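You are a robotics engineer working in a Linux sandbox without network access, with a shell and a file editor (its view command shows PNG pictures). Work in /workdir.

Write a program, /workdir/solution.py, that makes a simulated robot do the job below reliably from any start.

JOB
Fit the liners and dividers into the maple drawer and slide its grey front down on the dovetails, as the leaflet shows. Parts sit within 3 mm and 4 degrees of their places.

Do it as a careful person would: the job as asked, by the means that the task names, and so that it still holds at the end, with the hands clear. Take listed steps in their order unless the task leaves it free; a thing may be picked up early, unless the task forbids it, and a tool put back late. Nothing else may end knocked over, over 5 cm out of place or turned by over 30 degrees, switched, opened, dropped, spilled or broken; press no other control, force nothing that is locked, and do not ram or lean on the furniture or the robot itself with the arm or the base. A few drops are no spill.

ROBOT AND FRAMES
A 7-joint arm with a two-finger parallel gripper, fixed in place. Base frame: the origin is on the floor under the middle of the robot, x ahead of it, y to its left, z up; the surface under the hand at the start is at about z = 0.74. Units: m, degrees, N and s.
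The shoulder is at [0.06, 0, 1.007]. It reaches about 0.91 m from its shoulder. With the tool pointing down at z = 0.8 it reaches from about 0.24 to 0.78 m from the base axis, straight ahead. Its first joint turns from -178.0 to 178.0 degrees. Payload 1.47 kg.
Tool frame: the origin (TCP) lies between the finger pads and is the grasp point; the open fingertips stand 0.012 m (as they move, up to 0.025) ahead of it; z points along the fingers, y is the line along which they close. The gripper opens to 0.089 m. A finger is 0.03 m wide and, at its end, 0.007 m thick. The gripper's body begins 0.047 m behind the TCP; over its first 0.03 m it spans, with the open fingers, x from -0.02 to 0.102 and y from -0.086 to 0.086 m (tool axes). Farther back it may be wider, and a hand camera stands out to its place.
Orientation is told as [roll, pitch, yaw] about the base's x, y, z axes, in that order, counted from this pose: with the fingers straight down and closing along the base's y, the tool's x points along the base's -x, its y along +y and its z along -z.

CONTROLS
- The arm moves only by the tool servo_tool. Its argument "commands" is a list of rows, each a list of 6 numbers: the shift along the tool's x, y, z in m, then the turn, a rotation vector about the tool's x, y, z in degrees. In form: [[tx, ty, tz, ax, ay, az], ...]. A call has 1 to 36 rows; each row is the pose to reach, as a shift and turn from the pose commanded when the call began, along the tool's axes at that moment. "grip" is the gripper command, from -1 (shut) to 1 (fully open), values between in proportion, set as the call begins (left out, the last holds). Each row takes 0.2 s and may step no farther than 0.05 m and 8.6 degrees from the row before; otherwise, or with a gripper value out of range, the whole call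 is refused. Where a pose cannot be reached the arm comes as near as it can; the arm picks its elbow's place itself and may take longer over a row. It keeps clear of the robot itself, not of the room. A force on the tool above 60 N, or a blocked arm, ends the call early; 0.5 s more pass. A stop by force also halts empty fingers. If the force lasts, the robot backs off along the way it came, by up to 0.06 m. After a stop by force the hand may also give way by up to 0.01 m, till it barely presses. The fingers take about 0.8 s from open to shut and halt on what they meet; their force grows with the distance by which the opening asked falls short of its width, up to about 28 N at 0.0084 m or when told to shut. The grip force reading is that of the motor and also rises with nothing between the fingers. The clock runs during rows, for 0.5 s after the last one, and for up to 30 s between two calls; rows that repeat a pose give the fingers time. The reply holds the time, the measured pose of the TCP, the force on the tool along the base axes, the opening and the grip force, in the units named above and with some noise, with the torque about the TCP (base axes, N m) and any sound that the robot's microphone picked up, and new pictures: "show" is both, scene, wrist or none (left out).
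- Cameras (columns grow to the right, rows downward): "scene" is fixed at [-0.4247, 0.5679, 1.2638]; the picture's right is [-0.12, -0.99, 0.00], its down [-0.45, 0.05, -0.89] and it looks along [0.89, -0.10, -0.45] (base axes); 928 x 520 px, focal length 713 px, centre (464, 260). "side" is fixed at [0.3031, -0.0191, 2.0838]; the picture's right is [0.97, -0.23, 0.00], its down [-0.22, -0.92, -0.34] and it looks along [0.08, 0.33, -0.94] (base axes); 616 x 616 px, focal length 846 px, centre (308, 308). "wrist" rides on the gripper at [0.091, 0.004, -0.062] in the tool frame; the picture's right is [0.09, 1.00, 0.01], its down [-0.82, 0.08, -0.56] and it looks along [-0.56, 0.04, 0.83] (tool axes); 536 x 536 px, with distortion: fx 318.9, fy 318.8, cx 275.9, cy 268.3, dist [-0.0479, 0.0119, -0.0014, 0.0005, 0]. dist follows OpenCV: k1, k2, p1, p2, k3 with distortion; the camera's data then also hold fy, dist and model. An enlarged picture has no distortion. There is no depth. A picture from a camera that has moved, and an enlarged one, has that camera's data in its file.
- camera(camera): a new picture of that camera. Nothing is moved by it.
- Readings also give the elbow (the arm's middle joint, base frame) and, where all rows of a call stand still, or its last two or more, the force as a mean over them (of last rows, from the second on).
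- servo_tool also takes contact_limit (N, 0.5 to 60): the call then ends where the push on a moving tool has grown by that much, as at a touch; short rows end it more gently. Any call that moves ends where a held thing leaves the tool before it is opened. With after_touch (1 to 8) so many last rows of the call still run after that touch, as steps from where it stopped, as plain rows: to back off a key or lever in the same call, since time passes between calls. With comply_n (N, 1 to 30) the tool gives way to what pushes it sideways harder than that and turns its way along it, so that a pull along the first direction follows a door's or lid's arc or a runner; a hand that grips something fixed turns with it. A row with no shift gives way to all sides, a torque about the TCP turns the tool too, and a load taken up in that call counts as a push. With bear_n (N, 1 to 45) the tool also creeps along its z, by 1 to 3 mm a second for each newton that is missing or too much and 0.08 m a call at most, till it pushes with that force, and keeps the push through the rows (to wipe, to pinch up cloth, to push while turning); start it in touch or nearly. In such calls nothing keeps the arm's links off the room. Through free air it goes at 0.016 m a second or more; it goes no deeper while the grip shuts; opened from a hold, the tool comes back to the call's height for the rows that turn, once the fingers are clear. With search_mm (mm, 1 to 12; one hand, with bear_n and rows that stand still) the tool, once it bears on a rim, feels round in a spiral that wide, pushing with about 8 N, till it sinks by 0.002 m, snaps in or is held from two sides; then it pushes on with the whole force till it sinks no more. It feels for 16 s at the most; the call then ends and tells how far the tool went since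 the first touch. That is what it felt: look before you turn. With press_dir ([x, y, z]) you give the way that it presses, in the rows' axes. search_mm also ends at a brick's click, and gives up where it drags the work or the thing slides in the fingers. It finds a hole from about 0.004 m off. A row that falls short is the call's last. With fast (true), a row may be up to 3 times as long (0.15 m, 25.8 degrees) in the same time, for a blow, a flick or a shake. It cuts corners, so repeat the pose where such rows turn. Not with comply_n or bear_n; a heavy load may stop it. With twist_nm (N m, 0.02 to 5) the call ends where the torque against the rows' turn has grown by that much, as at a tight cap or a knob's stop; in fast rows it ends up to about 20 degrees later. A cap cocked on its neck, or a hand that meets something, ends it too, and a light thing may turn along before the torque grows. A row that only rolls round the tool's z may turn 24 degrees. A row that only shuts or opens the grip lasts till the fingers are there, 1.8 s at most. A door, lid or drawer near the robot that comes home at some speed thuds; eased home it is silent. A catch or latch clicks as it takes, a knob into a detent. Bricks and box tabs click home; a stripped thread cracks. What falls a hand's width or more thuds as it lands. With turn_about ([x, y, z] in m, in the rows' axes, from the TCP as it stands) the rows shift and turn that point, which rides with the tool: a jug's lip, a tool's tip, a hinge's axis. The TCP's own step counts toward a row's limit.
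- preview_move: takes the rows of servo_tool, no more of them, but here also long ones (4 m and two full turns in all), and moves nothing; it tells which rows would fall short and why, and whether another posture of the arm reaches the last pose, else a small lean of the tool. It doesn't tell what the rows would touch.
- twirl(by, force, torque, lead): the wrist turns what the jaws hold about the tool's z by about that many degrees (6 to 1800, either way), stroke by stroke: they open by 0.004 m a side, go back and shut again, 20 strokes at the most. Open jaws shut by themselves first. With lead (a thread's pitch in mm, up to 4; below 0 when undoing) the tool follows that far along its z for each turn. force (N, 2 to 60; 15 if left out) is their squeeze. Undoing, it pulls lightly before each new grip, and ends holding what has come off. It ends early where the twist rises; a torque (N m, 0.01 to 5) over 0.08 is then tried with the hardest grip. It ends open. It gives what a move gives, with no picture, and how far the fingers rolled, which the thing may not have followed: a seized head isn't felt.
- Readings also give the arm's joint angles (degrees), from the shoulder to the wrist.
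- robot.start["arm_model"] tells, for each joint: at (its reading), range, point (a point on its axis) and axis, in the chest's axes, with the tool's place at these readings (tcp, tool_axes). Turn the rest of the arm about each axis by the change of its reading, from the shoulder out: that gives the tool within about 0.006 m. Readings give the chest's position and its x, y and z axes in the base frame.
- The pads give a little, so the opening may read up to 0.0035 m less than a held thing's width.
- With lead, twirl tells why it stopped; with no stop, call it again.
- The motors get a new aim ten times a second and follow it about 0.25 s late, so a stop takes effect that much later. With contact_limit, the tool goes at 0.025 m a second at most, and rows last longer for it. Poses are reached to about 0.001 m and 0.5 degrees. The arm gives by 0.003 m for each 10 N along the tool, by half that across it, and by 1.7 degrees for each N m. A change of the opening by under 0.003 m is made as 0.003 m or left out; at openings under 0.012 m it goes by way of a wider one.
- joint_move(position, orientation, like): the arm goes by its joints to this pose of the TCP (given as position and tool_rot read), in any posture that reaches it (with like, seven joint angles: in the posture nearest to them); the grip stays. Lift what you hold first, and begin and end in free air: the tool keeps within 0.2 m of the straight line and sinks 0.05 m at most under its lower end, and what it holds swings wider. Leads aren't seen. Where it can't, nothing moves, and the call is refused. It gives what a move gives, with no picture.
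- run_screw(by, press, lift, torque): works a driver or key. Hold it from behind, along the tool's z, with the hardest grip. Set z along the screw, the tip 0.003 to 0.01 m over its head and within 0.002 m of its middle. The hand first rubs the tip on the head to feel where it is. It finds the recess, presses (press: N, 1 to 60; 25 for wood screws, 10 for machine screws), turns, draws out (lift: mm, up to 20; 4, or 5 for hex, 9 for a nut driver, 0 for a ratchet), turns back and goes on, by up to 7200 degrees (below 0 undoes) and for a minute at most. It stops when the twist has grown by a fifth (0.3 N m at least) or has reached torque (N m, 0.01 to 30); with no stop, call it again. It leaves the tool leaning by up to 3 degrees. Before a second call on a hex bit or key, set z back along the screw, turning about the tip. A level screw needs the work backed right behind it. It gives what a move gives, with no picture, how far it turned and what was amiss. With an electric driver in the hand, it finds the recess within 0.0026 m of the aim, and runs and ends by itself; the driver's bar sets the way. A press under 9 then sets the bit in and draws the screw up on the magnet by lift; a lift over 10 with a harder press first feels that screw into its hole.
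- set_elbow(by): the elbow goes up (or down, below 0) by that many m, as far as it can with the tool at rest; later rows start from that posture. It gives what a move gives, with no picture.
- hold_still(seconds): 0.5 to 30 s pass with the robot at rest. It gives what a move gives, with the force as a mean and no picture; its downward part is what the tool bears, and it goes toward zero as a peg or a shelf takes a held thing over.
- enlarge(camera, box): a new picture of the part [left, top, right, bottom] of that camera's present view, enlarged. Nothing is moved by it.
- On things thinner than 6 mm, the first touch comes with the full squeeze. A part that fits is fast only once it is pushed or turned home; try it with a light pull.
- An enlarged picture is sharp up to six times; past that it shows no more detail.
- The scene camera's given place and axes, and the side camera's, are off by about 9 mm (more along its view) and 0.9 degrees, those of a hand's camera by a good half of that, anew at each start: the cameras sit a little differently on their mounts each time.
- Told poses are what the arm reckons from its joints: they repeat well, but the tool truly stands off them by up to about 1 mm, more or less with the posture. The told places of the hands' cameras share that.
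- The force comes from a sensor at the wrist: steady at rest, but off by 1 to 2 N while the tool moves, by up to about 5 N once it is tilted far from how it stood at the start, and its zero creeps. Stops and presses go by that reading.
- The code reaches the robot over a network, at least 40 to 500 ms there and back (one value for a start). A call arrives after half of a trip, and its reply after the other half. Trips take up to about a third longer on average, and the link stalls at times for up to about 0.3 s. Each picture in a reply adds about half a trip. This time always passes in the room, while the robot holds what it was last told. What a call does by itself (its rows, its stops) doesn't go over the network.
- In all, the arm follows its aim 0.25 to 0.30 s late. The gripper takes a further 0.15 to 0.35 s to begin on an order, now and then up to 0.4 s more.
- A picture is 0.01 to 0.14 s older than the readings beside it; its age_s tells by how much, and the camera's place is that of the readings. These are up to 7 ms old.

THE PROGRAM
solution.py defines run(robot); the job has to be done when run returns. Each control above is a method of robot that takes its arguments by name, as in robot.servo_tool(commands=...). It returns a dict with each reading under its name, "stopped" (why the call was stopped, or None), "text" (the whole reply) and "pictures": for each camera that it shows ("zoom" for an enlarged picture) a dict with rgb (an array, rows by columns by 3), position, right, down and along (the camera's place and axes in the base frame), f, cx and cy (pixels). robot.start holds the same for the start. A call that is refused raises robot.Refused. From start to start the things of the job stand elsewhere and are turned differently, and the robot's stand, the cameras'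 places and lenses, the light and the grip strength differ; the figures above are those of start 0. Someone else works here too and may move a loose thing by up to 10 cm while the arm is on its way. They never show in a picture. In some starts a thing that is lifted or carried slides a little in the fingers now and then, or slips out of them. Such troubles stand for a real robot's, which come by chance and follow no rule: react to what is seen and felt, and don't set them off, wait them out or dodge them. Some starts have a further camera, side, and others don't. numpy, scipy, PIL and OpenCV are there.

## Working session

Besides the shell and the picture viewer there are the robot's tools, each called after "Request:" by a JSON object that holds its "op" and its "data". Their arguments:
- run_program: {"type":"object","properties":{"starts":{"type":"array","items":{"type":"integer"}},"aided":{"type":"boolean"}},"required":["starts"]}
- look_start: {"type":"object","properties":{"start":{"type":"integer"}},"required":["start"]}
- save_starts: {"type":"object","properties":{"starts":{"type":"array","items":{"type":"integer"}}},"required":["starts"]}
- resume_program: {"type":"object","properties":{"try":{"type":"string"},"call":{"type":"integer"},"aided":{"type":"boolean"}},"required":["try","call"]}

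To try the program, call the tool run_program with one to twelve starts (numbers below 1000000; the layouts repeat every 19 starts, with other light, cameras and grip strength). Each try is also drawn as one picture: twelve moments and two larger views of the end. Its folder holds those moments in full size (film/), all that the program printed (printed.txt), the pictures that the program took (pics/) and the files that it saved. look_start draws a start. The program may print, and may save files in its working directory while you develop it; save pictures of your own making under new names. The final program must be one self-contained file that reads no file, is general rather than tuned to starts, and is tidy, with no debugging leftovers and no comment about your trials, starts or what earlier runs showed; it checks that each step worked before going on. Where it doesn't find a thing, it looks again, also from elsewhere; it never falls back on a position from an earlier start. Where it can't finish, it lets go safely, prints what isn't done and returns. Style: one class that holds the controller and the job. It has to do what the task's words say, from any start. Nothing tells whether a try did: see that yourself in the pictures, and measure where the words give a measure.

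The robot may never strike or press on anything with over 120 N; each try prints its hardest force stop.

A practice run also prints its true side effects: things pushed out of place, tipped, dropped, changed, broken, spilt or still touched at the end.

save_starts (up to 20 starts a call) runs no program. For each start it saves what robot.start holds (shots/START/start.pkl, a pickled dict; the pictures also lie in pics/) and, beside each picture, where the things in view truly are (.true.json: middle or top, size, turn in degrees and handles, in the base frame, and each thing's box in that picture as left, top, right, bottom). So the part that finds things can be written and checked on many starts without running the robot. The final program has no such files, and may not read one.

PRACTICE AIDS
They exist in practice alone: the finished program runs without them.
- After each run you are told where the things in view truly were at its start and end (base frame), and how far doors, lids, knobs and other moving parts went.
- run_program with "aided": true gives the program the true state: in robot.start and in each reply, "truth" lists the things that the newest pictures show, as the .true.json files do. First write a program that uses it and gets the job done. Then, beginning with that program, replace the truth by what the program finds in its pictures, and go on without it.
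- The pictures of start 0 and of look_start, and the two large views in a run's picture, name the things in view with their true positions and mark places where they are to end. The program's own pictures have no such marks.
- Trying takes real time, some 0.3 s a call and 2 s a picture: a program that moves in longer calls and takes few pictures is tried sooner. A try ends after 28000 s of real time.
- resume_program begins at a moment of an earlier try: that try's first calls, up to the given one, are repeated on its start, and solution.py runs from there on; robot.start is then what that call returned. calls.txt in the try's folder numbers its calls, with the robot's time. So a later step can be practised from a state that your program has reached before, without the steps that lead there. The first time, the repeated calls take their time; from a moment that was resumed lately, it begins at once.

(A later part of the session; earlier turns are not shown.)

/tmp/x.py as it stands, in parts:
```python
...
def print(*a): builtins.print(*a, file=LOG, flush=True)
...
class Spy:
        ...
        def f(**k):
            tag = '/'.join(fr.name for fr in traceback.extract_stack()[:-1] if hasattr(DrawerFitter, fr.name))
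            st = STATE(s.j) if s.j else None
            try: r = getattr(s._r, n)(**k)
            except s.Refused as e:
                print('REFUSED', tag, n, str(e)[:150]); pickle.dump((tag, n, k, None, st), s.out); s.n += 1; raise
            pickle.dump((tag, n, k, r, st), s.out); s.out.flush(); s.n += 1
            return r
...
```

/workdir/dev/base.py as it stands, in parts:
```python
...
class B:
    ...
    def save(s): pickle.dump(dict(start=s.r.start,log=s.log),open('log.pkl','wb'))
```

View /workdir/runs/034_start71/film.png

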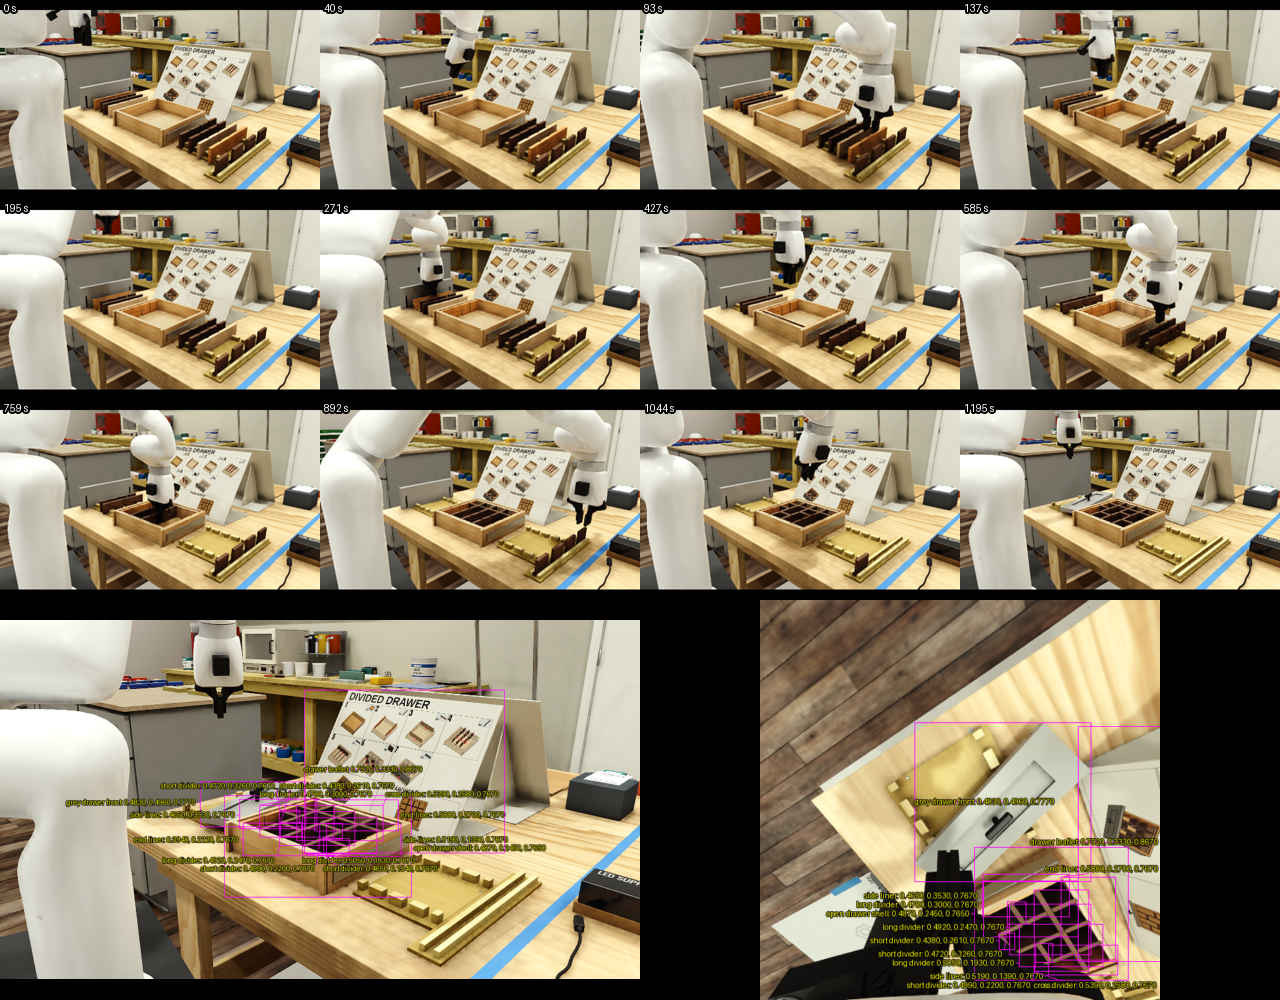

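```bash
cd /workdir; ls -l --time-style=+%d_%H:%M runs/034_start*/film.png | awk '{print $6,$7}'; wc -l runs/034_start71/calls.txt; grep -n "" runs/034_start71/calls.txt | sed -n '555,580p' | cut -c1-200; ls runs/034_start71/pics | tail -14 | tr '\n' ' '
```

```text
01_00:00 runs/034_start69/film.png
01_00:00 runs/034_start70/film.png
01_00:00 runs/034_start71/film.png
01_00:00 runs/034_start72/film.png
01_00:00 runs/034_start73/film.png
01_00:00 runs/034_start74/film.png
01_00:00 runs/034_start75/film.png
01_00:00 runs/034_start76/film.png
01_00:00 runs/034_start77/film.png
01_00:00 runs/034_start78/film.png
01_00:00 runs/034_start79/film.png
01_00:00 runs/034_start80/film.png
612 runs/034_start71/calls.txt
555:555 1119.7 s servo_tool
556:556 1120.9 s servo_tool
557:557 1122.9 s servo_tool
558:558 1124.1 s servo_tool
559:559 1125.3 s servo_tool
560:560 1126.5 s servo_tool
561:561 1127.7 s servo_tool
562:562 1129.3 s servo_tool
563:563 1131.4 s servo_tool
564:564 1134.8 s joint_move
565:565 1136.0 s servo_tool
566:566 1137.1 s servo_tool
567:567 1138.5 s servo_tool
568:568 1139.8 s servo_tool
569:569 1143.4 s servo_tool
570:570 1145.4 s servo_tool
571:571 1149.2 s servo_tool
572:572 1150.4 s servo_tool
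573:573 1152.1 s joint_move
574:574 1154.4 s joint_move
575:575 1155.4 s servo_tool
576:576 1155.5 s enlarge
577:577 1158.7 s joint_move
578:578 1159.7 s servo_tool
579:579 1159.8 s enlarge
580:580 1161.6 s joint_move
660_zoom.json 660_zoom.png 662_wrist.json 662_wrist.png 663_zoom.json 663_zoom.png 665_wrist.json 665_wrist.png 666_zoom.json 666_zoom.png 668_wrist.json 668_wrist.png 669_zoom.json 669_zoom.png 
```

```bash
cd /workdir; grep -v '# DBG' dev/p4_job.py; grep -v '# DBG' dev/p6_run.py
```

```text
    # Going about

    def plumb(self, tool):
        """A tool pose turned to point straight down, the shortest way that the wrist allows."""
        axis = np.cross(tool[2, :3], [0, 0, 1])
        down = tool @ turn(*(axis * tilt(tool) / max(norm(axis), 1e-9)))
        before, after = (self.posture(pose)[0][6] for pose in (tool, down))
        roll = before + wrap(after - before)
        return down @ turn(z=np.clip(roll, -168, 168) - roll)

    def overhead(self, pose, height):
        """The pose at a height above the rim, moved toward easier reach if need be.

        High up, where its load has room to swing, the tool points straight down.
        """
        pose = self.plumb(pose) if height > LOW else pose
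        pose = shift(z=self.shell[2, 3] + height - pose[2, 3]) @ pose
        outward = unit(np.r_[pose[:2, 3], 0])
        step = shift(*(8 * np.sign(520 - pose[:3, 3] @ outward) * outward))
        for _ in range(12):
            if self.posture(pose)[1] < 40:
                break
            pose = step @ pose
        return pose

    def lifted(self, pose):
        """The pose straight above at which the hand and a board in it are clear of the kit."""
        return shift(z=max(self.shell[2, 3] + 85 - pose[2, 3], 0)) @ pose

    def rise(self, height=LOW):
        """Goes up to a carrying height."""
        if self.aim[2, 3] < self.shell[2, 3] + height - 5:
            self.move(self.lifted(self.aim), self.overhead(self.aim, height))

    def travel(self, pose, height=LOW, **options):
        """Goes over, at a carrying height, to a pose that lies above the kit, or nearly there."""
        self.rise(height)
        if self.swing(self.overhead(pose, height)):
            if not (self.move(self.lifted(pose), pose, **options) or self.reply["stopped"]):
                self.move(pose)
            if not self.reply["stopped"] and norm((self.aim - pose)[:3, 3]) < 20:
                return
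        raise RuntimeError("the arm could not get there")

    def feel(self, pose):
        """Goes to a nearby pose and gives the force and torque at rest there."""
        self.rows([pose], rest=2)
        return self.wrench

    def poise(self, pose):
        """Like feel, in free air, where the tool must stand at its aim."""
        self.feel(pose)
        if norm((self.tool - pose)[:3, 3]) > 1.6:
            self.aim = self.tool
            self.feel(pose)
        return self.wrench

    def lower(self, floor, zero, limit, pace):
        """Sinks to a height, or till the tool bears more than limit, and tells whether it does."""
        creep = 0
        for _ in range(80):
            if self.aim[2, 3] < floor + 0.01:
                return False
            if creep:
                self.feel(shift(z=-0.4) @ self.aim)
                creep -= 1
            else:
                below = shift(z=-min(self.aim[2, 3] - floor, 30 * pace)) @ self.aim
                creep = 0 if self.move(below, step=pace, rest=0, contact_limit=limit) else 4
            if self.wrench[2] - zero[2] > 0.8 * limit:
                return True
        raise RuntimeError("the arm could not get down there")

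    # Watching the drawer

    def fitted(self):
        return [part for part in self.parts if part.seat is not None]

    @staticmethod
    def free_edges(part):
        """The edges of a fitted part that neither a wall nor another part abuts."""
        edges = outline(part.kind)
        middle = edges.mean(axis=1)
        free = (np.abs(middle[:, 0]) < SIZES[part.kind][0] / 2 - 1) | (part.kind == "front")
        return edges[free & ((middle[:, 1] > 0) | ("liner" not in part.kind))]

    def drawer_edges(self):
        """The edges of the rim and of the fitted parts, in the shell's frame at scale 1."""
        edges = [apply(part.seat, self.free_edges(part) * self.scale) / self.scale
                 for part in self.fitted()]
        return np.concatenate([rim_edges()] + edges)

    def watch_shell(self):
        """Measures where the shell stands, looking farther if it was moved.  Gives the shots."""
        rim = rim_edges()
        for height in (380, 450, None):
            shots = self.views(self.shell, [(0, 0, 250)], (133, 127))
            shell, agree = self.refine(shots, rim, self.shell, (3, 3, 0, 0, 0, 2), (4, 2, 1.2))
            if agree > 0.75:
                self.shell = shell
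                return shots
            if height:
                shots = shots[:1] + self.views(self.shell, [(0, 0, height)], (240, 230))[:1]
                pose = self.search(shots, rim, self.shell, 130, np.arange(-42, 43, 2), 2.0)[0][1]
                self.shell = self.search(shots, rim, pose, 16, np.arange(-2, 2.1, 0.5), 1.0)[0][1]
        raise RuntimeError("the shell was not seen where it had been")

    def inspect(self):
        """Measures where the fitted parts stand in the shell, and notes which are in place."""
        shots = self.watch_shell()
        for part in self.fitted():
            pose, agree = self.refine(shots, self.free_edges(part), self.shell @ part.seat,
                                      (1, 1, 0, 0, 0, 0.5))
            part.seat = inv(self.shell) @ pose
            offset = untwist(inv(part.planned) @ part.seat)
            part.in_place = agree > 0.88 and np.abs(offset).max() < 1.8

    def seat_for(self, kind, planned):
        """The planned seat, moved as the parts have moved whose grooves hold it."""
        crossings = []
        for part in self.fitted():
            other = inv(planned) @ part.planned
            reach = self.half(kind)[0] + THICK, self.half(part.kind)[0]
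            if abs(other[1, 0]) > 0.9 and (np.abs(other[:2, 3]) < reach).all():
                point = [other[0, 3], 0, 0]
                moved = apply(inv(planned) @ part.seat @ inv(other), point) - point
                crossings.append((point[0], *moved[:2]))
        if not crossings:
            return planned
        at, along, across = np.transpose(crossings)
        slope = np.polyfit(at, across, 1)[0]
        x, y = ((values.max() + values.min()) / 2 for values in (along, across - slope * at))
        return planned @ shift(x, y) @ turn(z=np.degrees(slope))

    # Taking a part

    def crowded(self, pose):
        """On which side of a board (1, -1 or 0 for none) the tall front leaves the hand no room."""
        x, y, _ = (inv(pose) @ self.parts[-1].pose)[:3, 3]
        return int(np.sign(y)) if 10 < abs(y) < 65 and abs(x) < 190 else 0

    def choose(self, kind, seat):
        """A loose part of this kind, the tool's pose on it, and its seat the better way round.

        One that stands on the shell comes first, and one beside the front last.
        """
        offset = LANE / 2 * self.scale if kind == "cross divider" else 0
        flips = (0, 180) if kind in ("cross divider", "short divider") else (0,)
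        seats, options = [seat @ turn(z=flip) for flip in flips], []
        for part in self.parts:
            if part.kind != kind or part.seat is not None:
                continue
            crowded, perched = abs(self.crowded(part.pose)), (part.pose - part.home)[2, 3] > 20
            depth, leans = (11, (0,)) if crowded else (28, (0, 10, 20))
            for way, goal, lean in product((0, 180), seats, leans):
                hold = (turn(z=way) @ TOOL_DOWN @ shift(offset, 0, depth / 2) @ turn(y=lean)
                        @ shift(z=depth / 2 - FINGERTIP))
                ends = part.pose @ hold, self.shell @ goal @ hold
                poses = [shift(z=up) @ pose for pose in ends for up in (0, 80)]
                cost = sum(self.posture(pose)[1] for pose in poses + [self.lookout(part, hold)])
                options.append((cost + 2 * lean + 1000 * (crowded - perched), part, hold, goal))
        return min(options, key=lambda option: option[0])[1:]

    def lookout(self, part, hold):
        """A tool pose much like the hold, with the camera close above an end of the part."""
        half, bearing = self.half(part.kind)[0], heading((part.pose @ hold)[:3, 0])
        end, options = np.sign(hold[0, 0]) * (half - 10) if half > 50 else 0, []
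        for side, lean in product((1, -1), (18, 12, 6)):
            pose = self.viewpoint(apply(part.pose, [side * end, 0, 140]), bearing, lean)
            cost = self.posture(pose)[1] - lean / 2 - 5 * side
            options.append((cost + 100 * (self.leaflet_gap(pose) < SPARE), pose))
        return min(options, key=lambda option: option[0])[1]

    def sight(self, part, hold):
        """Measures from close by where along its slot a part stands."""
        half, flank, _ = self.half(part.kind)
        self.travel(self.lookout(part, hold), grip=grip(2 * flank + 8))
        shot = self.snap()
        eye = (inv(part.pose) @ shot.told)[0, 3]
        ends = np.array([[(x, y - 1.6, 0), (x, y + 1.6, 0)] for x in (-half, half)
                         for y in (-2.4, -0.8, 0.8, 2.4) if abs(x - eye) < 50])
        pose, agree = self.refine([shot], outline(part.kind), part.pose, (0, 2, 0, 0, 0, 1))
        pose, found = self.refine([shot], ends / self.scale, pose, (2, 0, 0, 0, 0, 0), (2.5, 1.2))
        if agree < 0.4 or found < 0.3:
            raise RuntimeError("it no longer stood where it had been seen")
        return part.pose @ shift((inv(part.pose) @ pose)[0, 3])

    def pick(self, part, hold):
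        """Lifts a part out of its slot.  One beside the front is first tipped away from it."""
        part.astray, self.last_seen = True, part.pose
        pose = upright = self.sight(part, hold)
        self.move(shift(z=45) @ pose @ hold)
        zero, side = self.poise(self.aim), self.crowded(pose)
        if side:
            pose = upright @ shift(y=-side) @ turn(x=8 * side)
            self.move(shift(z=18) @ pose @ hold)
            self.move(shift(z=7) @ pose @ hold, step=1.5, rest=0, contact_limit=5)
            pose = upright @ shift(y=-5 * side) @ turn(x=8 * side)
            self.move(shift(z=7) @ pose @ hold, step=1)
        if self.lower((pose @ hold)[2, 3], zero, 2, 0.5 if side else 3):
            self.feel(shift(z=1.5) @ self.aim)
        self.clasp(pose, 2 * self.half(part.kind)[1], SIZES[part.kind])
        drawn, lifted = pose @ shift(z=25), upright @ shift(0, -9 * side, 55)
        self.move(drawn @ inv(self.held), lifted @ inv(self.held), step=4)

    def clasp(self, pose, width, size):
        """Shuts the fingers on a part that has this pose, this width between them and this size."""
        self.rows([self.aim], rest=3, grip=-1)
        if abs(self.opening - width) > 3:
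            self.let_go()
            raise RuntimeError("the fingers did not get hold of it")
        x, _, z = (inv(self.aim) @ self.tool)[:3, 3]
        self.held = shift(-x, 0, -z) @ inv(self.aim) @ pose
        self.width, self.size = self.opening, size

    def let_go(self):
        """Opens the fingers a little and draws them back."""
        self.held, self.last_seen = None, self.tool
        self.set_grip(self.opening + 6)
        self.move(self.aim @ shift(z=-BACK), step=12)

    def set_down(self, pose, height=LOW):
        """Stands the held part at a pose.  If it lands on a post, it feels aside for the slot."""
        tool = pose @ inv(self.held)
        self.travel(shift(z=60) @ tool, height)
        zero = self.poise(self.aim)
        self.lower(tool[2, 3] - 8, zero, 3.5, 1.5)
        for aside in (2, -2, 4, -4, 6, -6, 0):
            up = self.tool[2, 3] - tool[2, 3]
            if abs(up - POST) > 6:
                break
            beside = shift(*(aside * pose[:2, 1]), up + 3) @ tool
            self.rows(2 * [shift(z=4) @ self.aim] + [beside])
            self.lower(tool[2, 3] - 8, zero, 3.5, 1.5)
        self.let_go()
        self.move(shift(z=50) @ self.aim)

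    def put_back(self, part):
        """Stands the held part in its slot, or in another if the hand has no room there."""
        if self.crowded(part.pose):
            top = shift(z=2 * self.half(part.kind)[2]) @ inv(self.held)
            tools = [slot @ turn(z=way) @ top for slot in self.free_slots(part) for way in (0, 180)]
            part.pose = self.easiest(tools) @ self.held
        self.set_down(part.pose)

    # Fitting a part

    def square_up(self, seat):
        """Presses a divider that is held off its middle onto the others, so that it is level."""
        rest = self.shell @ shift(0, -18, HEIGHT * self.scale) @ seat @ inv(self.held)
        self.travel(shift(z=32) @ rest)
        self.lower(rest[2, 3] - 5, self.poise(self.aim), 7, 1.5)
        self.move(shift(z=28) @ rest)

    def align(self, part):
        """The shell's pose as the camera sees it from the arm's present posture."""
        shot = self.snap()
        screens = [(part.kind, shift(z=-slid) @ shot.tool @ self.held) for slid in (0, 20)]
        shell, agree = self.refine([shot], self.drawer_edges(), self.shell, (2, 2, 0, 0, 0, 1),
                                   (3.0, 2.0, 1.2), screens)
        if agree < 0.7:
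            raise RuntimeError("the shell no longer stood where it had been seen")
        return shell

    def bring(self, part, seat, entry):
        """Takes the held part above its seat.  Gives the seat's pose as it is seen from there."""
        aside = {"front": 0, "short divider": 0, "cross divider": 10}.get(part.kind, 32)
        above = self.shell @ seat @ shift(aside * np.sign(self.held[0, 0]), 0, entry + 28)
        if part.kind == "cross divider":
            self.square_up(seat)
            self.move(above @ inv(self.held))
        else:
            self.travel(above @ inv(self.held))
        return self.align(part) @ seat

    @staticmethod
    def passes(kind, offsets, at):
        """The chance that a part clears its gap at this share of its half length.

        An offset says how far it is off the gap: along, across, and at its ends by its skew.
        """
        along, across, skew = np.moveaxis(offsets, -1, 0)
        along = along * np.sign(at) if abs(at) > 0.7 and kind in BOARDS else np.abs(along)
        return expit((0.8 - along) / 0.15) * expit((0.7 - np.abs(across + at * skew)) / 0.15)

    def insert(self, part, seat):
        """Lowers the held part into its seat and lets go.  Tells whether it was felt to go home.

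        Where it catches, the likeliest place of the gap that is not yet ruled out is tried next.
        """
        kind, half = part.kind, self.half(part.kind)[0]
        entry = {"front": SHELL_HEIGHT, "side liner": HEIGHT + SUNK}.get(kind, HEIGHT) * self.scale
        pace = 0.8 if kind == "cross divider" else 1.5
        frame = self.bring(part, seat, entry)

        def tool(up, along=0.0, across=0.0, skew=0.0):
            pose = frame @ shift(along, across, up) @ turn(z=np.degrees(skew / half))
            return pose @ inv(self.held)

        zero = self.poise(tool(entry + 26))
        rng = np.random.default_rng(0)
        gaps = rng.normal(size=(3000, 3)) * (1.3, 1, half / 250)
        gaps *= rng.choice([0.4, 0.4, 1.0], (len(gaps), 1))
        belief = np.ones(len(gaps))
        for _ in range(20 if kind == "front" else 10):
            bears = (self.lower(tool(entry - 7)[2, 3], zero, 0.9, 0.6)
                     or self.lower(tool(-5)[2, 3], zero, 2.5, pace))
            x, y, up, _, _, yaw = untwist(inv(frame) @ self.tool @ self.held)
            if up < 20:
                self.let_go()
                return bears and up < 1.5
            load = self.wrench - zero
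            lever = 1000 * (load[3:] @ frame[:3, 1]) / max(load[2], 0.1)
            caught_at = np.clip((inv(self.held)[0, 3] - lever) / half, -1, 1)
            belief *= 1 - 0.95 * self.passes(kind, (x, y, np.radians(yaw) * half) - gaps, caught_at)
            trials = gaps[rng.choice(len(gaps), 150, p=belief / belief.sum()), None]
            chances = self.passes(kind, trials - gaps, -1) * self.passes(kind, trials - gaps, 1)
            best = trials[np.argmax(chances @ belief), 0]
            self.rows(2 * [shift(z=3) @ self.aim] + [tool(up + 2.5, *best)])
        raise RuntimeError("it would not go in")

    def push_home(self, seat):
        """Slides a standing liner against its wall with the fingers' edges, low down."""
        foot = self.shell @ seat @ shift(0, THICK / 2 * self.scale, -HEIGHT * self.scale)
        face = foot @ shift(0, 16, FINGERTIP - 1)
        home = self.easiest([face @ turn(z=way) @ TOOL_DOWN for way in (90, -90)])

        def tool(gap):
            return shift(*(gap * face[:3, 1])) @ home

        self.travel(shift(z=80) @ tool(26), grip=grip(60))
        if not self.move(tool(26), step=4, rest=0, contact_limit=6):
            raise RuntimeError("something lay in the fingers' way")
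        self.move(tool(2), tool(0), tool(-1.5), step=2)
        self.move(tool(8), step=4)

    def press_home(self, part, seat):
        """Presses with shut fingers where a part's top belongs.  Tells whether it is there."""
        x = LANE / 2 * self.scale if part.kind == "cross divider" else 0
        top = self.shell @ seat @ shift(x, 5 if "liner" in part.kind else 0)
        tool = self.easiest([top @ shift(z=FINGERTIP) @ turn(z=way) @ TOOL_DOWN
                             for way in (0, 180)])
        self.travel(shift(z=70) @ tool, grip=-0.97)
        zero = self.poise(self.aim)
        if self.lower(tool[2, 3] - 5, zero, 1.5, 1.5) and self.tool[2, 3] < tool[2, 3] + 22:
            self.lower(tool[2, 3] - 6, zero, 7, 0.6)
        return -2.5 < self.tool[2, 3] - tool[2, 3] < 1.5

    def install(self, part, hold, planned):
        """Takes a part from its rack to its seat."""
        seat, liner = self.seat_for(part.kind, planned), "liner" in part.kind
        self.pick(part, hold)
        try:
            down = self.insert(part, seat @ shift(y=19 * liner))
        except RuntimeError:
            over_seat = norm((self.tool - self.shell @ seat)[:2, 3]) < 45
            if self.held is not None or not over_seat:
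                raise
            down = False
        if liner:
            self.push_home(planned)
        if not (down or self.press_home(part, seat)):
            raise RuntimeError("it did not sit down in its seat")
        part.seat, part.planned, part.astray = seat, planned, False

    def confirm(self, parts):
        """Checks that these parts sit in their places: by sight, and if in doubt, by touch."""
        self.inspect()
        for part in [part for part in parts if not part.in_place]:
            liner = "liner" in part.kind
            if liner:
                self.push_home(part.planned)
            if not self.press_home(part, part.planned):
                part.seat, part.astray, self.last_seen = None, True, self.tool
                raise RuntimeError(f"the {part.kind} was not in its seat")
            if liner:
                self.inspect()

    # The job

    def planned_seat(self, step):
        """The pose in the shell's frame that a step of the leaflet gives its part."""
        kind, x, y, yaw = step
        top = SIZES["front"][2] - SHELL_HEIGHT if kind == "front" else -SUNK
        return shift(*(self.scale * np.array([x, y, top]))) @ turn(z=yaw)

    def steps_left(self):
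        return [step for step in STEPS if all(part.step != step for part in self.fitted())]

    def clearance(self, pose, edges):
        """How far an outline at this pose stays from the boards' racks and from the leaflet."""
        points = apply(pose, chop(edges, 5, 0)[:, 0] * self.scale)
        plate = self.scale * np.array(RACK_BLOCKS["board"][0])[[1, 3]]
        gaps = [(np.abs(apply(inv(self.slot(part)), points)[:, :2]) - plate).max(axis=1).min()
                for part in self.parts if part.kind in BOARDS]
        return min(*gaps, 4 - apply(inv(self.leaflet), points)[:, 0].max())

    def wall_hold(self):
        """A tool pose on the middle of one of the shell's walls."""
        heights = cv2.dilate(self.relief(), np.ones((3, 3)))
        walls = [self.shell @ turn(z=side) @ shift(0, (out - WALL / 2) * self.scale)
                 for side, out in zip(range(0, 360, 90), 2 * (SHELL_Y, SHELL_X))]

        def cost(tool):
            return self.posture(tool)[1] + 1000 * (not self.has_room(heights, tool, WALL + 10))
        return min((wall @ turn(z=way) @ TOOL_DOWN for wall in walls for way in (0, 180)), key=cost)

    def make_room(self):
        """Slides the empty shell a little if the front would come down on a rack."""
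        def room(shell):
            return self.clearance(shell @ self.planned_seat(STEPS[-1]), outline("front"))

        def merit(offset):
            shell = self.shell @ offset
            gap = min(room(shell), self.clearance(shell, rim_edges()) + 3, 8)
            return 5 * gap - norm(untwist(offset) * (1, 1, 1, 3, 3, 3))

        if room(self.shell) > 2.5:
            return
        steps = product(range(-20, 21, 4), repeat=3)
        offset = max((shift(x, y) @ turn(z=yaw / 2) for x, y, yaw in steps), key=merit)
        tool = self.wall_hold()
        self.travel(shift(z=45) @ tool, grip=grip(WALL + 10))
        self.lower(tool[2, 3], self.poise(self.aim), 2, 3)
        self.clasp(self.shell, WALL * self.scale, (2 * SHELL_X, 2 * SHELL_Y, SHELL_HEIGHT))
        self.shell = self.shell @ offset
        self.move(self.shell @ inv(self.held), step=1, rest=0, contact_limit=12)
        self.let_go()
        self.watch_shell()

    def assemble(self):
        """Works through the leaflet.  After a setback, it tidies up and starts the step afresh."""
        setbacks, part = 0, None
        while steps := self.steps_left():
            try:
                if self.held is not None:
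                    self.put_back(part)
                if setbacks:
                    self.inspect()
                for part in self.parts:
                    if part.astray:
                        self.retrieve(part)
                if not self.fitted():
                    self.make_room()
                part, hold, planned = self.choose(steps[0][0], self.planned_seat(steps[0]))
                part.step = steps[0]
                self.install(part, hold, planned)
                self.confirm([part] if steps[1:] else self.parts)
                setbacks = 0
            except RuntimeError as error:
                setbacks += 1
                if setbacks == 8:
                    raise
                print(f"Starting over with the {steps[0][0]}: {error}.")

    def retire(self):
        """Sets down whatever is still held, and takes the hand clear."""
        if self.held is not None:
            self.lower(self.shell[2, 3] - SHELL_HEIGHT * self.scale, self.feel(self.aim), 3.5, 3)
            self.let_go()
        if self.shell is not None:
            self.rise()

    def run(self):
        """Does the job, or as much of it as it can, and says what is left."""
        try:
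            self.survey()
            self.assemble()
        except (RuntimeError, LookupError, ValueError, cv2.error, self.robot.Refused) as error:
            print(f"Stopped: {error}.")
            print("Not fitted:", ", ".join(step[0] for step in self.steps_left()))
        with suppress(RuntimeError, self.robot.Refused):
            self.retire()
```

```bash
cd /workdir; stat -c '%z %w %n' runs/034_start*/film.png final_034.py | cut -c1-19,36-55,72-; sed -n '535,574p' runs/034_start71/calls.txt | tr '\n' ';'; cmp solution.py runs/034_start71/solution.py && echo same
```

```text
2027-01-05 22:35:47 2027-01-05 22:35:47 runs/034_start69/film.png
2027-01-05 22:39:24 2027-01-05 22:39:24 runs/034_start70/film.png
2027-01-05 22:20:32 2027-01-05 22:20:32 runs/034_start71/film.png
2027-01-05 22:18:08 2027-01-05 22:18:08 runs/034_start72/film.png
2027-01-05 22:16:37 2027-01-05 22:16:37 runs/034_start73/film.png
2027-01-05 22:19:21 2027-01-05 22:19:21 runs/034_start74/film.png
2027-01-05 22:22:30 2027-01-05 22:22:30 runs/034_start75/film.png
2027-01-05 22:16:27 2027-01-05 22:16:27 runs/034_start76/film.png
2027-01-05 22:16:08 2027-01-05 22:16:08 runs/034_start77/film.png
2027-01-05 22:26:08 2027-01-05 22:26:08 runs/034_start78/film.png
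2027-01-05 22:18:23 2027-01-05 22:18:23 runs/034_start79/film.png
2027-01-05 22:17:35 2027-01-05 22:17:35 runs/034_start80/film.png
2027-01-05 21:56:57 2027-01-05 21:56:57 final_034.py
535 1071.5 s joint_move;536 1072.9 s servo_tool;537 1073.9 s servo_tool;538 1075.2 s servo_tool;539 1081.8 s servo_tool;540 1087.4 s servo_tool;541 1093.8 s servo_tool;542 1095.1 s servo_tool;543 1096.2 s servo_tool;544 1097.6 s servo_tool;545 1099.2 s servo_tool;546 1100.8 s servo_tool;547 1102.3 s joint_move;548 1103.3 s servo_tool;549 1103.4 s enlarge;550 1105.0 s joint_move;551 1106.2 s servo_tool;552 1107.4 s servo_tool;553 1114.0 s servo_tool;554 1118.5 s servo_tool;555 1119.7 s servo_tool;556 1120.9 s servo_tool;557 1122.9 s servo_tool;558 1124.1 s servo_tool;559 1125.3 s servo_tool;560 1126.5 s servo_tool;561 1127.7 s servo_tool;562 1129.3 s servo_tool;563 1131.4 s servo_tool;564 1134.8 s joint_move;565 1136.0 s servo_tool;566 1137.1 s servo_tool;567 1138.5 s servo_tool;568 1139.8 s servo_tool;569 1143.4 s servo_tool;570 1145.4 s servo_tool;571 1149.2 s servo_tool;572 1150.4 s servo_tool;573 1152.1 s joint_move;574 1154.4 s joint_move;same
```

View /workdir/runs/034_start70/film.png

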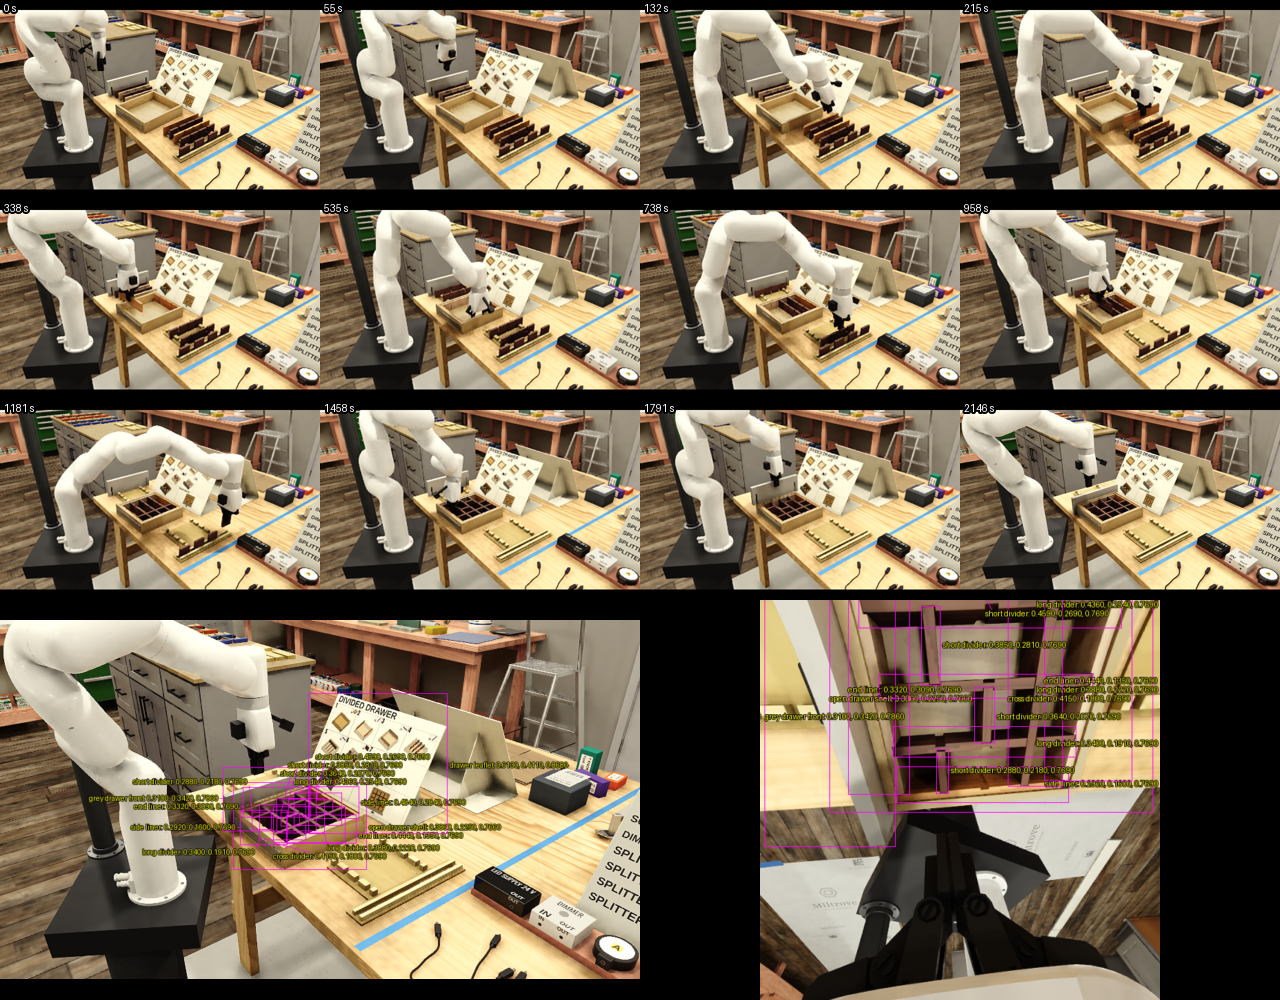

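```bash
cd /workdir; python3 - <<'E'
from PIL import Image
import glob
fs=sorted(glob.glob('runs/034_start71/pics/*.png'))[-4:]
ims=[Image.open(f) for f in fs]; print([(f[-12:],i.size) for f,i in zip(fs,ims)])
W=Image.new('RGB',(1400,1400))
for k,i in enumerate(ims):
    i=i.copy(); i.thumbnail((700,700)); W.paste(i,(700*(k%2),700*(k//2)))
W.save('/tmp/f71.png')
E
cat dev/tail_run.py dev/tail_drop.py dev/build.sh dev/mkres.py dev/tail_res.py dev/off.py; ls dev
```

```text
[('65_wrist.png', (536, 536)), ('666_zoom.png', (536, 536)), ('68_wrist.png', (536, 536)), ('669_zoom.png', (536, 536))]


def run(robot):
    spy = Spy(robot); j = spy.j = DrawerFitter(spy)
    j.run()
    print('END', spy.n, j.reply['time'], len(j.fitted()))
    builtins.print('END', spy.n, j.reply['time'], len(j.fitted()))


def run(robot):
    spy = Spy(robot); j = spy.j = DrawerFitter(spy)
    rng = np.random.default_rng(int(robot.start['pictures']['wrist']['rgb'].sum()) + SEED)
    todo = set(rng.choice(12, NDROP, replace=False).tolist())
    insert = j.insert

    def dropper(part, seat):
        k = len(j.fitted())
        if k not in todo: return insert(part, seat)
        todo.discard(k)
        mode = rng.choice(['start', 'start', 'start', 'mid', 'mid', 'seat'])
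        j.rise()
        goal = j.shell @ seat @ inv(j.held); d = (goal - j.aim)[:3, 3] * (1, 1, 0); u = d / np.linalg.norm(d)
        if mode == 'seat':
            j.travel(shift(*rng.normal(size=2), rng.uniform(60, 130)) @ goal); j.held = None; j.set_grip(22)
        else:
            if mode == 'mid': j.move(shift(*(d * rng.uniform(0.2, 0.8))) @ j.aim @ turn(z=rng.uniform(-25, 25)))
            v, w = rng.uniform(10, 30), rng.uniform(-4, 4); j.held = None
            j.rows([shift(*(u * v * k)) @ j.aim @ turn(z=w * k) for k in range(1, 6)], grip=grip(22))
        j.rows([j.aim], grip=-1)
        j.last_seen = j.tool
        print('DROP', k, part.kind, mode, 'call', spy.n)
        raise RuntimeError("it slipped out of the fingers")
    j.insert = dropper
    j.run()
    print('END', spy.n, j.reply['time'], len(j.fitted()))
    builtins.print('END', spy.n, j.reply['time'], len(j.fitted()))

SEED, NDROP = 0, 2
#!/bin/bash
cd /workdir; cat dev/p[0-9]_*.py dev/spy.py dev/$1 > ${2:-solution.py}; cat dev/p[0-9]_*.py > dev/lib.py
"""mkres.py RUN CALL 'body' -> tail_res.py"""
from off import *
import base64,zlib
run,n,body=sys.argv[1],int(sys.argv[2]),sys.argv[3]
st,L=head(run,n+1); j=DrawerFitter(SimpleNamespace(start=st)); S=dict(L[n][4]); S['lens']=j.lens; S['mounts']=[S['mount']]*20
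if hasattr(j.lens,'image'): j.lens.image=None
blob=base64.b64encode(zlib.compress(pickle.dumps(S))).decode()
open('tail_res.py','w').write(f'''

def run(robot):
    import base64, zlib
    spy = Spy(robot); j = spy.j = DrawerFitter.__new__(DrawerFitter); j.robot = spy
    vars(j).update(pickle.loads(zlib.decompress(base64.b64decode({blob!r})))); j.read(robot.start)
'''+''.join('    '+l+'\n' for l in body.strip('\n').split('\n'))+"    builtins.print('END', spy.n, j.reply['time'], len(j.fitted()))\n")


def run(robot):
    import base64, zlib
    spy = Spy(robot); j = spy.j = DrawerFitter.__new__(DrawerFitter); j.robot = spy
    vars(j).update(pickle.loads(zlib.decompress(base64.b64decode('eJytWAtYVNUWBmaGlxhYZqCGaGggSYhi1g33MbgXampS1EyEC4eZA2dwXsxDHr4QA8QGzTiUL9JETcu3lijinosiiPhIMsIKpSQgyTPe1Mok7pnzYJLmjOf7utvvc9hrrb33/6+19jp773xxeUCAC92WECFmEapXE7Y/3FAjYR6mMal1ueEpcq0eC1ebVEYlqtejuYTZJ0WPybUag1FvkhuJMsIsoS0Js4dGwZiUEVKXQiLGNY0oJhKIEKmr1KOQwD3MEoUxV4fZhrilTyVKVjJakdn1RUImk73SRzX6P6mLkUgriZka7d1SqXttLrI3rj1vqCbWkmUT+MksVYGFN2bGJyN0f8Z0Szyl3ntkDrJhPdVCUQtBDTdL9KgmAyNwd9zLhgYf1I9F6lZE4I+VxOho5tcwC/uLMK5IZvr5yYhjvSfT35LuWG+Zy/SRv+oZXDqtUmN0iEvE4NpJ86vaC1wGND45erI5DAs4COpDX3j37LIGuI/AVsqTm8Bycd2aidk14BfTtU1DttfBs371x6pKz4OcQcEhS82tAJ2d8PSWki1gxcyXK/LHXeKVf9QVH943+lvQ1br7XpL6UzA5/whS8F09oPmI0RylwSmdgXCZZgVtWatWX/8vCXO7x0303L0bchrJ5CFTXqzZCvy6j+wTdV6H266eeGTTpC7wio9bWPGwdtiwrvq9d3yvA+zjVArodyAjVqm1FnYCurulA3icD5h5ZcRuuKw1OvfNnR0wcFjmaz+v7gQTYkbe+G7KcMj9opFzIsbvmsSua4U0HXeDSqnAHBKiOn5mt7SJf87cxQ4z14NlQs8oMsp1DqYTFdLe8f9+ynDL/CC7c+Nn3Pc3tGxlnOtl1GpVKWiOQ0AizsPxHAMq+vFwSTLHFHB9zuMcY2ceMJklchwzOMpQsVTMLJjPTTgwqPQOXH8GPii12zH6o3DgOM4uchLVstcgjvV2OybzbM5xCvNizo0TrZWH4CNnwjIvdJIgffoK06DMBcC2yqSvTYjL7RG9LZQ8x/jobXXlIRD4rmWBuyEVnGui2jcay+gbY/1065JA+vaaxMx1KrD/QL6HtY+E9Ph9pcJgumfaNjxfRlEwp9LLmV+yMMMiLIyXvCy03Adl6tr6bkj3m15D0m3tdCpT5zy0Okyj1GQQcUgwjWuS2T1bj2nkuIMV3ZkVI07eCUlaU1vHEJl0EtgKbbR3PVw01FZr34JMpfmgP05MIqNKtVN3+03bHhGTTLk7raCuuIvsjzqZNDe8rNWEcHLWrl9/Sxm+R3pVY+FxIwx8+vXBFXsEului1poc1lc7zh/Pejac8N8Is4LKcnZ59UDd1c6LN5vaYPTdlWunzZqDPBkRtffeXRKo80tSoxZsh9saYscTsBwsGXpnwsnnHrd8FD7B3Xq5Et46fqHZu7oN1q6SbWj27gEbHz+WNsdTxsNjAE5v6sNKfUiNSq3GKdg/OuZ5XuwjwRfNro8EfJ8H7o7p9nM9lAjL83wL54UGWWaU1FRZu/Jg5OSYeacpu7EJx+pfDlXBsNYa0RdakUURhs8Pm50IPn2+MqkMqEBEc+clKodBEHjiVGPgOGFO9ZajKmWaHjViCgIXU0WS6qN66ks+sCLiUX+thzGurkQRpTZLbMOoT/Ii26g/nwDwoQ5Geco3+399eAmFgB7siWOoQq/Vqok4Dhw1IY6pnJeA2W1XYg9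tIOHpN+5fiRpyqj+jwb5dP1nH5yGsHHB2nF7b9vwX10ZM58tJULRP8ozp95UCczKNZz/acW5rLz/S9CwJ/jVbL9u6u6l/bzT+ozd+74FFCCuHnB2n37wpG+/5I4YXZ8KZaR8FHxeI00OFoekqzPnu4UPaddpQ+vTvBbxIf7z+TfsLq6fxIkXzDh+c71IsDKmXCjUYUwwY5nzzJP40/37fzyRw7/Wodn39Yzh9RuqsLxPXMlH2z0VcLjcPi9r/Cdy6p1df4noTll+/dbz6l8tMXSzDLSPZD8DvY+O8VvxxGbis2CP3GXyTqcRb3haGVaJD9VT9T6ZO1hLbAdhAmH1nKdU6FSZD1ZhBh8ptZ+LQBPrsLV6g1CgIsxemUQSplBpMT5jFOq3B0UHWTjPal6zrC6KS/PWAMet2nbMneVHPrFtHsxFWDgBrx+lHHcgZWRlm4A3JOkNBQ/0JgckjxrVqCuZhszsVGts1gNrnS2NcXZjtKzYYMR0hM3voVKhGQ5URGSXCqIuGzOyp1KRQUsoLJaY0fDfjCHwfvh8/4Iz0+UsL5y4NJOG7BdDn7WY76Sn334f1Hy5DWDm4wNpx+pq5pOJMCc5DygoKfu3YZhVIGq/C6/Cj+HG8RoafkOFQhlse4GD2NlCnSTaQzumYqjdcqQgigf+45WtE+8/1b5svRS+vaL+agzzByOFC1o7TL+rDXyw+qOKN4ZpVRydsFk7nPH50JV4Tgp+NsyTl0ucOqcsrO6iiTBUFRwzxsw+JUgWyvWUk9S3dIuoaTNppRdxXpe835CKsHF5k7Tj9s3e3fVV+JYOXluZDEJdfI5hWi9MoDZbrtQZDkEK5kIrWwwLV3QstIaNJ0N7R0925w84ooHTF+KiQfISVwxusHac/BEsbCuOzeBBbQcuFM2s7oGBG15wy8lFpNRkCCRV9Uh8pCibhqdjNL3y+0L6RYE1AX9mGpQgrB5wdp39rsc+YN4cpeAmtbpTGfS48RN3OCOE/OOcw9lxk6GHK2bW1g6Glwh6UHNnIiYtlOch/GDkcx9px+sfMGy+uq9VZ+LA9cyw8bYbwoNz6Oxw2XcZafMaQ4OBj83f0vG/nMMpjZ8osuAxh5bCCteP0B/dKq2fWqHnjEH0bi6sTzuE351vFgGv1RoGZ1Z56V7rzGRL8ds8aPfx7+1HhybfiL0VUL0XuMXLI2XF6cmf7hEHiHN6oBNysVvwgmFGmm6uLi9PA9DmnkTB1ZWfSKBK0KrPuiOrsgUk805inrNIgrBxydpxe1FVQ8WqSkZdG8wfF2U21gml4/00aaxIuJPcFk+Dfp9B7T6XbacQfvtBauzEXYeWQs+P0pdI5X4WeX8hL487zP75dLzwaj/5NGvOHBX/rG0iC0uTpihNX7DRUKZeWfLbYiKxm5JCz4/SxaWu3Pv6eiZdGyhP/3DhOeDSGP4SGWZKu19ouok7JNI4wN1SPJmFiI1yFVNhrb+PaPOm85fkIKwdnWTtOn+WV06gea+QBawUNeJy1KGuVQDICEII3WCQDEbJyyCLs1/9fEf7Fzxh13MRUtlOkJFupMOJ/ev0QG5R5GNXPbKb7cchTzFRxCPtOVkydRlWYxkBwwbK9JFFz8XmhiPLCr/iTvd4/bALvv+ErX+jbA249e6139GdtIMP2FBOYjUijxpQtu0uCjoL14SEv7YA7u2PdgiPLGf2OWUhVxuTlyt8qQVrkEXlWZRvYmLkhJXxID6SfdsBaQV6gMkpLXaAd4HQrpFH6MR7IYh6IwrOYB2d3OaYx6h1dIB4Y9rMOoW81PTpmmFihdPgIKGGeQR92fS+JCcmeMHrUbdV78NXnSqandrzDvkqOhw++SrKPS0zUHGOkllM+dDk/fzdmOu6XcZlSjWZghMxE+YF+GKLvYbhG2D/MFP4/FSdSnw=='))));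 j.read(robot.start)
    b = heading(j.shell[:3, 3])
    for roll, lx, ly in ((0, 0, 0), (90, 0, 0), (160, 0, 0), (0, 30, 0), (90, 30, 0), (0, 0, -20), (0, 45, 0)):
        for r in (460, 420, 390, 360, 330, 300):
            t = turn(z=b) @ shift(r, 0, j.shell[2, 3] + 55) @ turn(x=lx) @ turn(y=ly) @ turn(z=roll) @ TOOL_DOWN
            if j.posture(t)[1] > 199 and j.posture(t)[0][3] < 170: print(roll, lx, ly, r, 'skip', j.posture(t)[0].round()); continue
            if j.posture(shift(z=-80) @ t)[1] < 12: continue
            try: j.travel(t, HIGH, grip=-0.9); ok = round(norm((j.tool - t)[:3, 3]), 1)
            except RuntimeError: ok = 'FAIL'
            pv = robot.preview_move(commands=[(untwist(inv(j.aim) @ shift(z=-d) @ t) / [1000, 1000, 1000, 1, 1, 1]).tolist() for d in (20, 40, 60, 80)])['text']
            print(roll, lx, ly, r, 'awk', round(j.posture(t)[1]), round(j.posture(shift(z=-80) @ t)[1]), 'miss', ok, j.joints.round().astype(int), '|', pv[:110])
    j.rise(HIGH)
    builtins.print('END', spy.n, j.reply['time'], len(j.fitted()))
import sys,time,glob; sys.path.insert(0,'/workdir/dev')
from util import *
from lib import *
from mont import mont
np.set_printoptions(precision=2,suppress=True,linewidth=200)
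def load(run):
    D=pickle.load(open(f'/workdir/runs/{run}/log.pkl','rb'))
    j=DrawerFitter.__new__(DrawerFitter); vars(j).update(D['state']); j.robot=SimpleNamespace(start=D['start'])
    return j,D
def shots(j,D,tag,kind=('wrist','zoom')):
    out=[]
    for t,n,k,r in D['log']:
        if r and 'position' in r: j.read(r)
        if t==tag and r: out+=[j.develop(p) for c,p in r.get('pictures',{}).items() if c in kind]
    return out
def u8(a,g=1): return (255*(np.nan_to_num(a).clip(0,255)/255)**g).astype('uint8')
def truth_pose(t,s):
    P=shift(t['centre'][0]*1000,t['centre'][1]*1000,t['foot_top_z'][1]*1000)@turn(z=t['yaw'])
    if 'shell' in t['name']: P=P@shift(0,4.4*s)
    if 'front' in t['name']: P=P@shift(0,13.6*s)
    return P
def load2(run):
    f=open(f'/workdir/runs/{run}/log.pkl','rb'); st=pickle.load(f); L=[]
    while True:
        try: L.append(pickle.load(f))
        except Exception: break
    return st,L
def at(st,L,n):
    """controller as it stood after call n"""
    j=DrawerFitter(SimpleNamespace(start=st)); vars(j).update(L[min(n+1,len(L)-1)][4]); return j
def pic(st,L,n):
    j=at(st,L,n); return j.develop(list(L[n][3]['pictures'].values())[0])
def calls(L,a=0,b=None):
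    for n,(t,c,k,r,s) in list(enumerate(L))[a:b]:
        if r and 'position' in r: print(n,t.replace('/rows','').replace('fit/',''),len(k.get('commands',[])),'t',r['time'],'z',round(r['position'][2]*1000,1),'o',round(r['opening']*1000,1),'g',r['grasp_force'],'F',r.get('mean force',r['contact_force']),(r['stopped'] or '')[:90],r.get('sound',''))
        else: print(n,t,c)
def draw(j,shot,items,up=1,g=0.8):
    im=u8(shot.image,g); im=cv2.resize(im,None,fx=up,fy=up,interpolation=cv2.INTER_CUBIC)
    for edges,col in items:
        for a,b in chop(edges,2.0,0):
            p=(pixels(shot,apply(inv(shot.told@j.correction),a))+0.5)*up-0.5
            if np.abs(p).max()<5000: cv2.circle(im,tuple(np.round(p*16).astype(int).tolist()),12,col,-1,cv2.LINE_AA,4)
    return im
def fall(name):
    D=pickle.load(open(f'/workdir/falls/{name}.pkl','rb')); j=DrawerFitter(SimpleNamespace(start=D['start'])); vars(j).update(D['state'])
    for s in D['far']+D['near']: s.image=s.image.astype(np.float32)
    for k,p in enumerate(j.parts):
        if not hasattr(p,'home'): p.home=p.pose
        p.astray = k==D['i'] or k in D['gone']
    j.leaflet=pickle.load(open('/workdir/dev/leaflets.pkl','rb'))[name.rsplit('_',1)[0]]; j.robot.n=0
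    return j,j.parts[D['i']],D
FALLS=sorted(f.split('/')[-1][:-4] for f in glob.glob('/workdir/falls/*.pkl'))
def state(name):
    s0,s=pickle.load(open(f'/workdir/states/{name}.pkl','rb')); j=DrawerFitter(SimpleNamespace(start=s0)); vars(j).update(s); j.robot.n=0
    for p in j.parts:
        if not hasattr(p,'home'): p.home=p.pose; p.astray=False
    if getattr(j,'leaflet',None) is None: j.leaflet=pickle.load(open('/workdir/dev/leaflets.pkl','rb')).get(name.replace('start',''))
    return j
STATES=sorted((f.split('/')[-1][:-4] for f in glob.glob('/workdir/states/*.pkl')),key=lambda n:int(n.split('start')[1])%19)
def head(run,n):
    f=open(f'/workdir/runs/{run}/log.pkl','rb'); st=pickle.load(f); return st,[pickle.load(f) for _ in range(n)]
def hunt(name):
    D=pickle.load(open(f'/workdir/hunts/{name}.pkl','rb')); j=DrawerFitter(SimpleNamespace(start=D['start'])); vars(j).update(D['state']); j.robot.n=0
    for s in D['shots']: s.image=s.image.astype(np.float32)
    return j,j.parts[D['i']],D,D['shots'] if D['kind']=='far' else D['shots'][1::2]
HUNTS=sorted(f.split('/')[-1][:-4] for f in glob.glob('/workdir/hunts/*.pkl'))
base.py
build.sh
bystanders.py
bystanders2.py
cal0.py
e1_.py
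ed.py
endcheck.py
falls.py
final.sh
getlocs.py
hunts.py
hunts2.py
inhand.py
leaflets.pkl
lib.py
meas.py
mkres.py
mont.py
moved.py
off.py
p0_head.py
p1_motion.py
p2_vision.py
p3_survey.py
p4_job.py
p5_stray.py
p6_run.py
pecks.py
rle.py
same.py
slips.py
smoke.py
spy.py
states.py
synth.py
t2.py
t3.py
t_.py
t_all.py
t_cache.py
t_hunt.py
t_lean.py
t_lean2.py
t_lean3.py
t_nudge.py
t_plain.py
t_plan.py
t_plan2.py
t_reach.py
t_replay.py
t_room.py
t_spot.py
t_survey.py
t_swing.py
t_swing2.py
t_why.py
t_why2.py
t_why3.py
tail_a.py
tail_b.py
tail_bridge.py
tail_collect.py
tail_drop.py
tail_lean.py
tail_res.py
tail_run.py
util.py
v_all.py
v_hunt.py
v_sec.py
v_spot.py
v_synth.py
x5.npy
```

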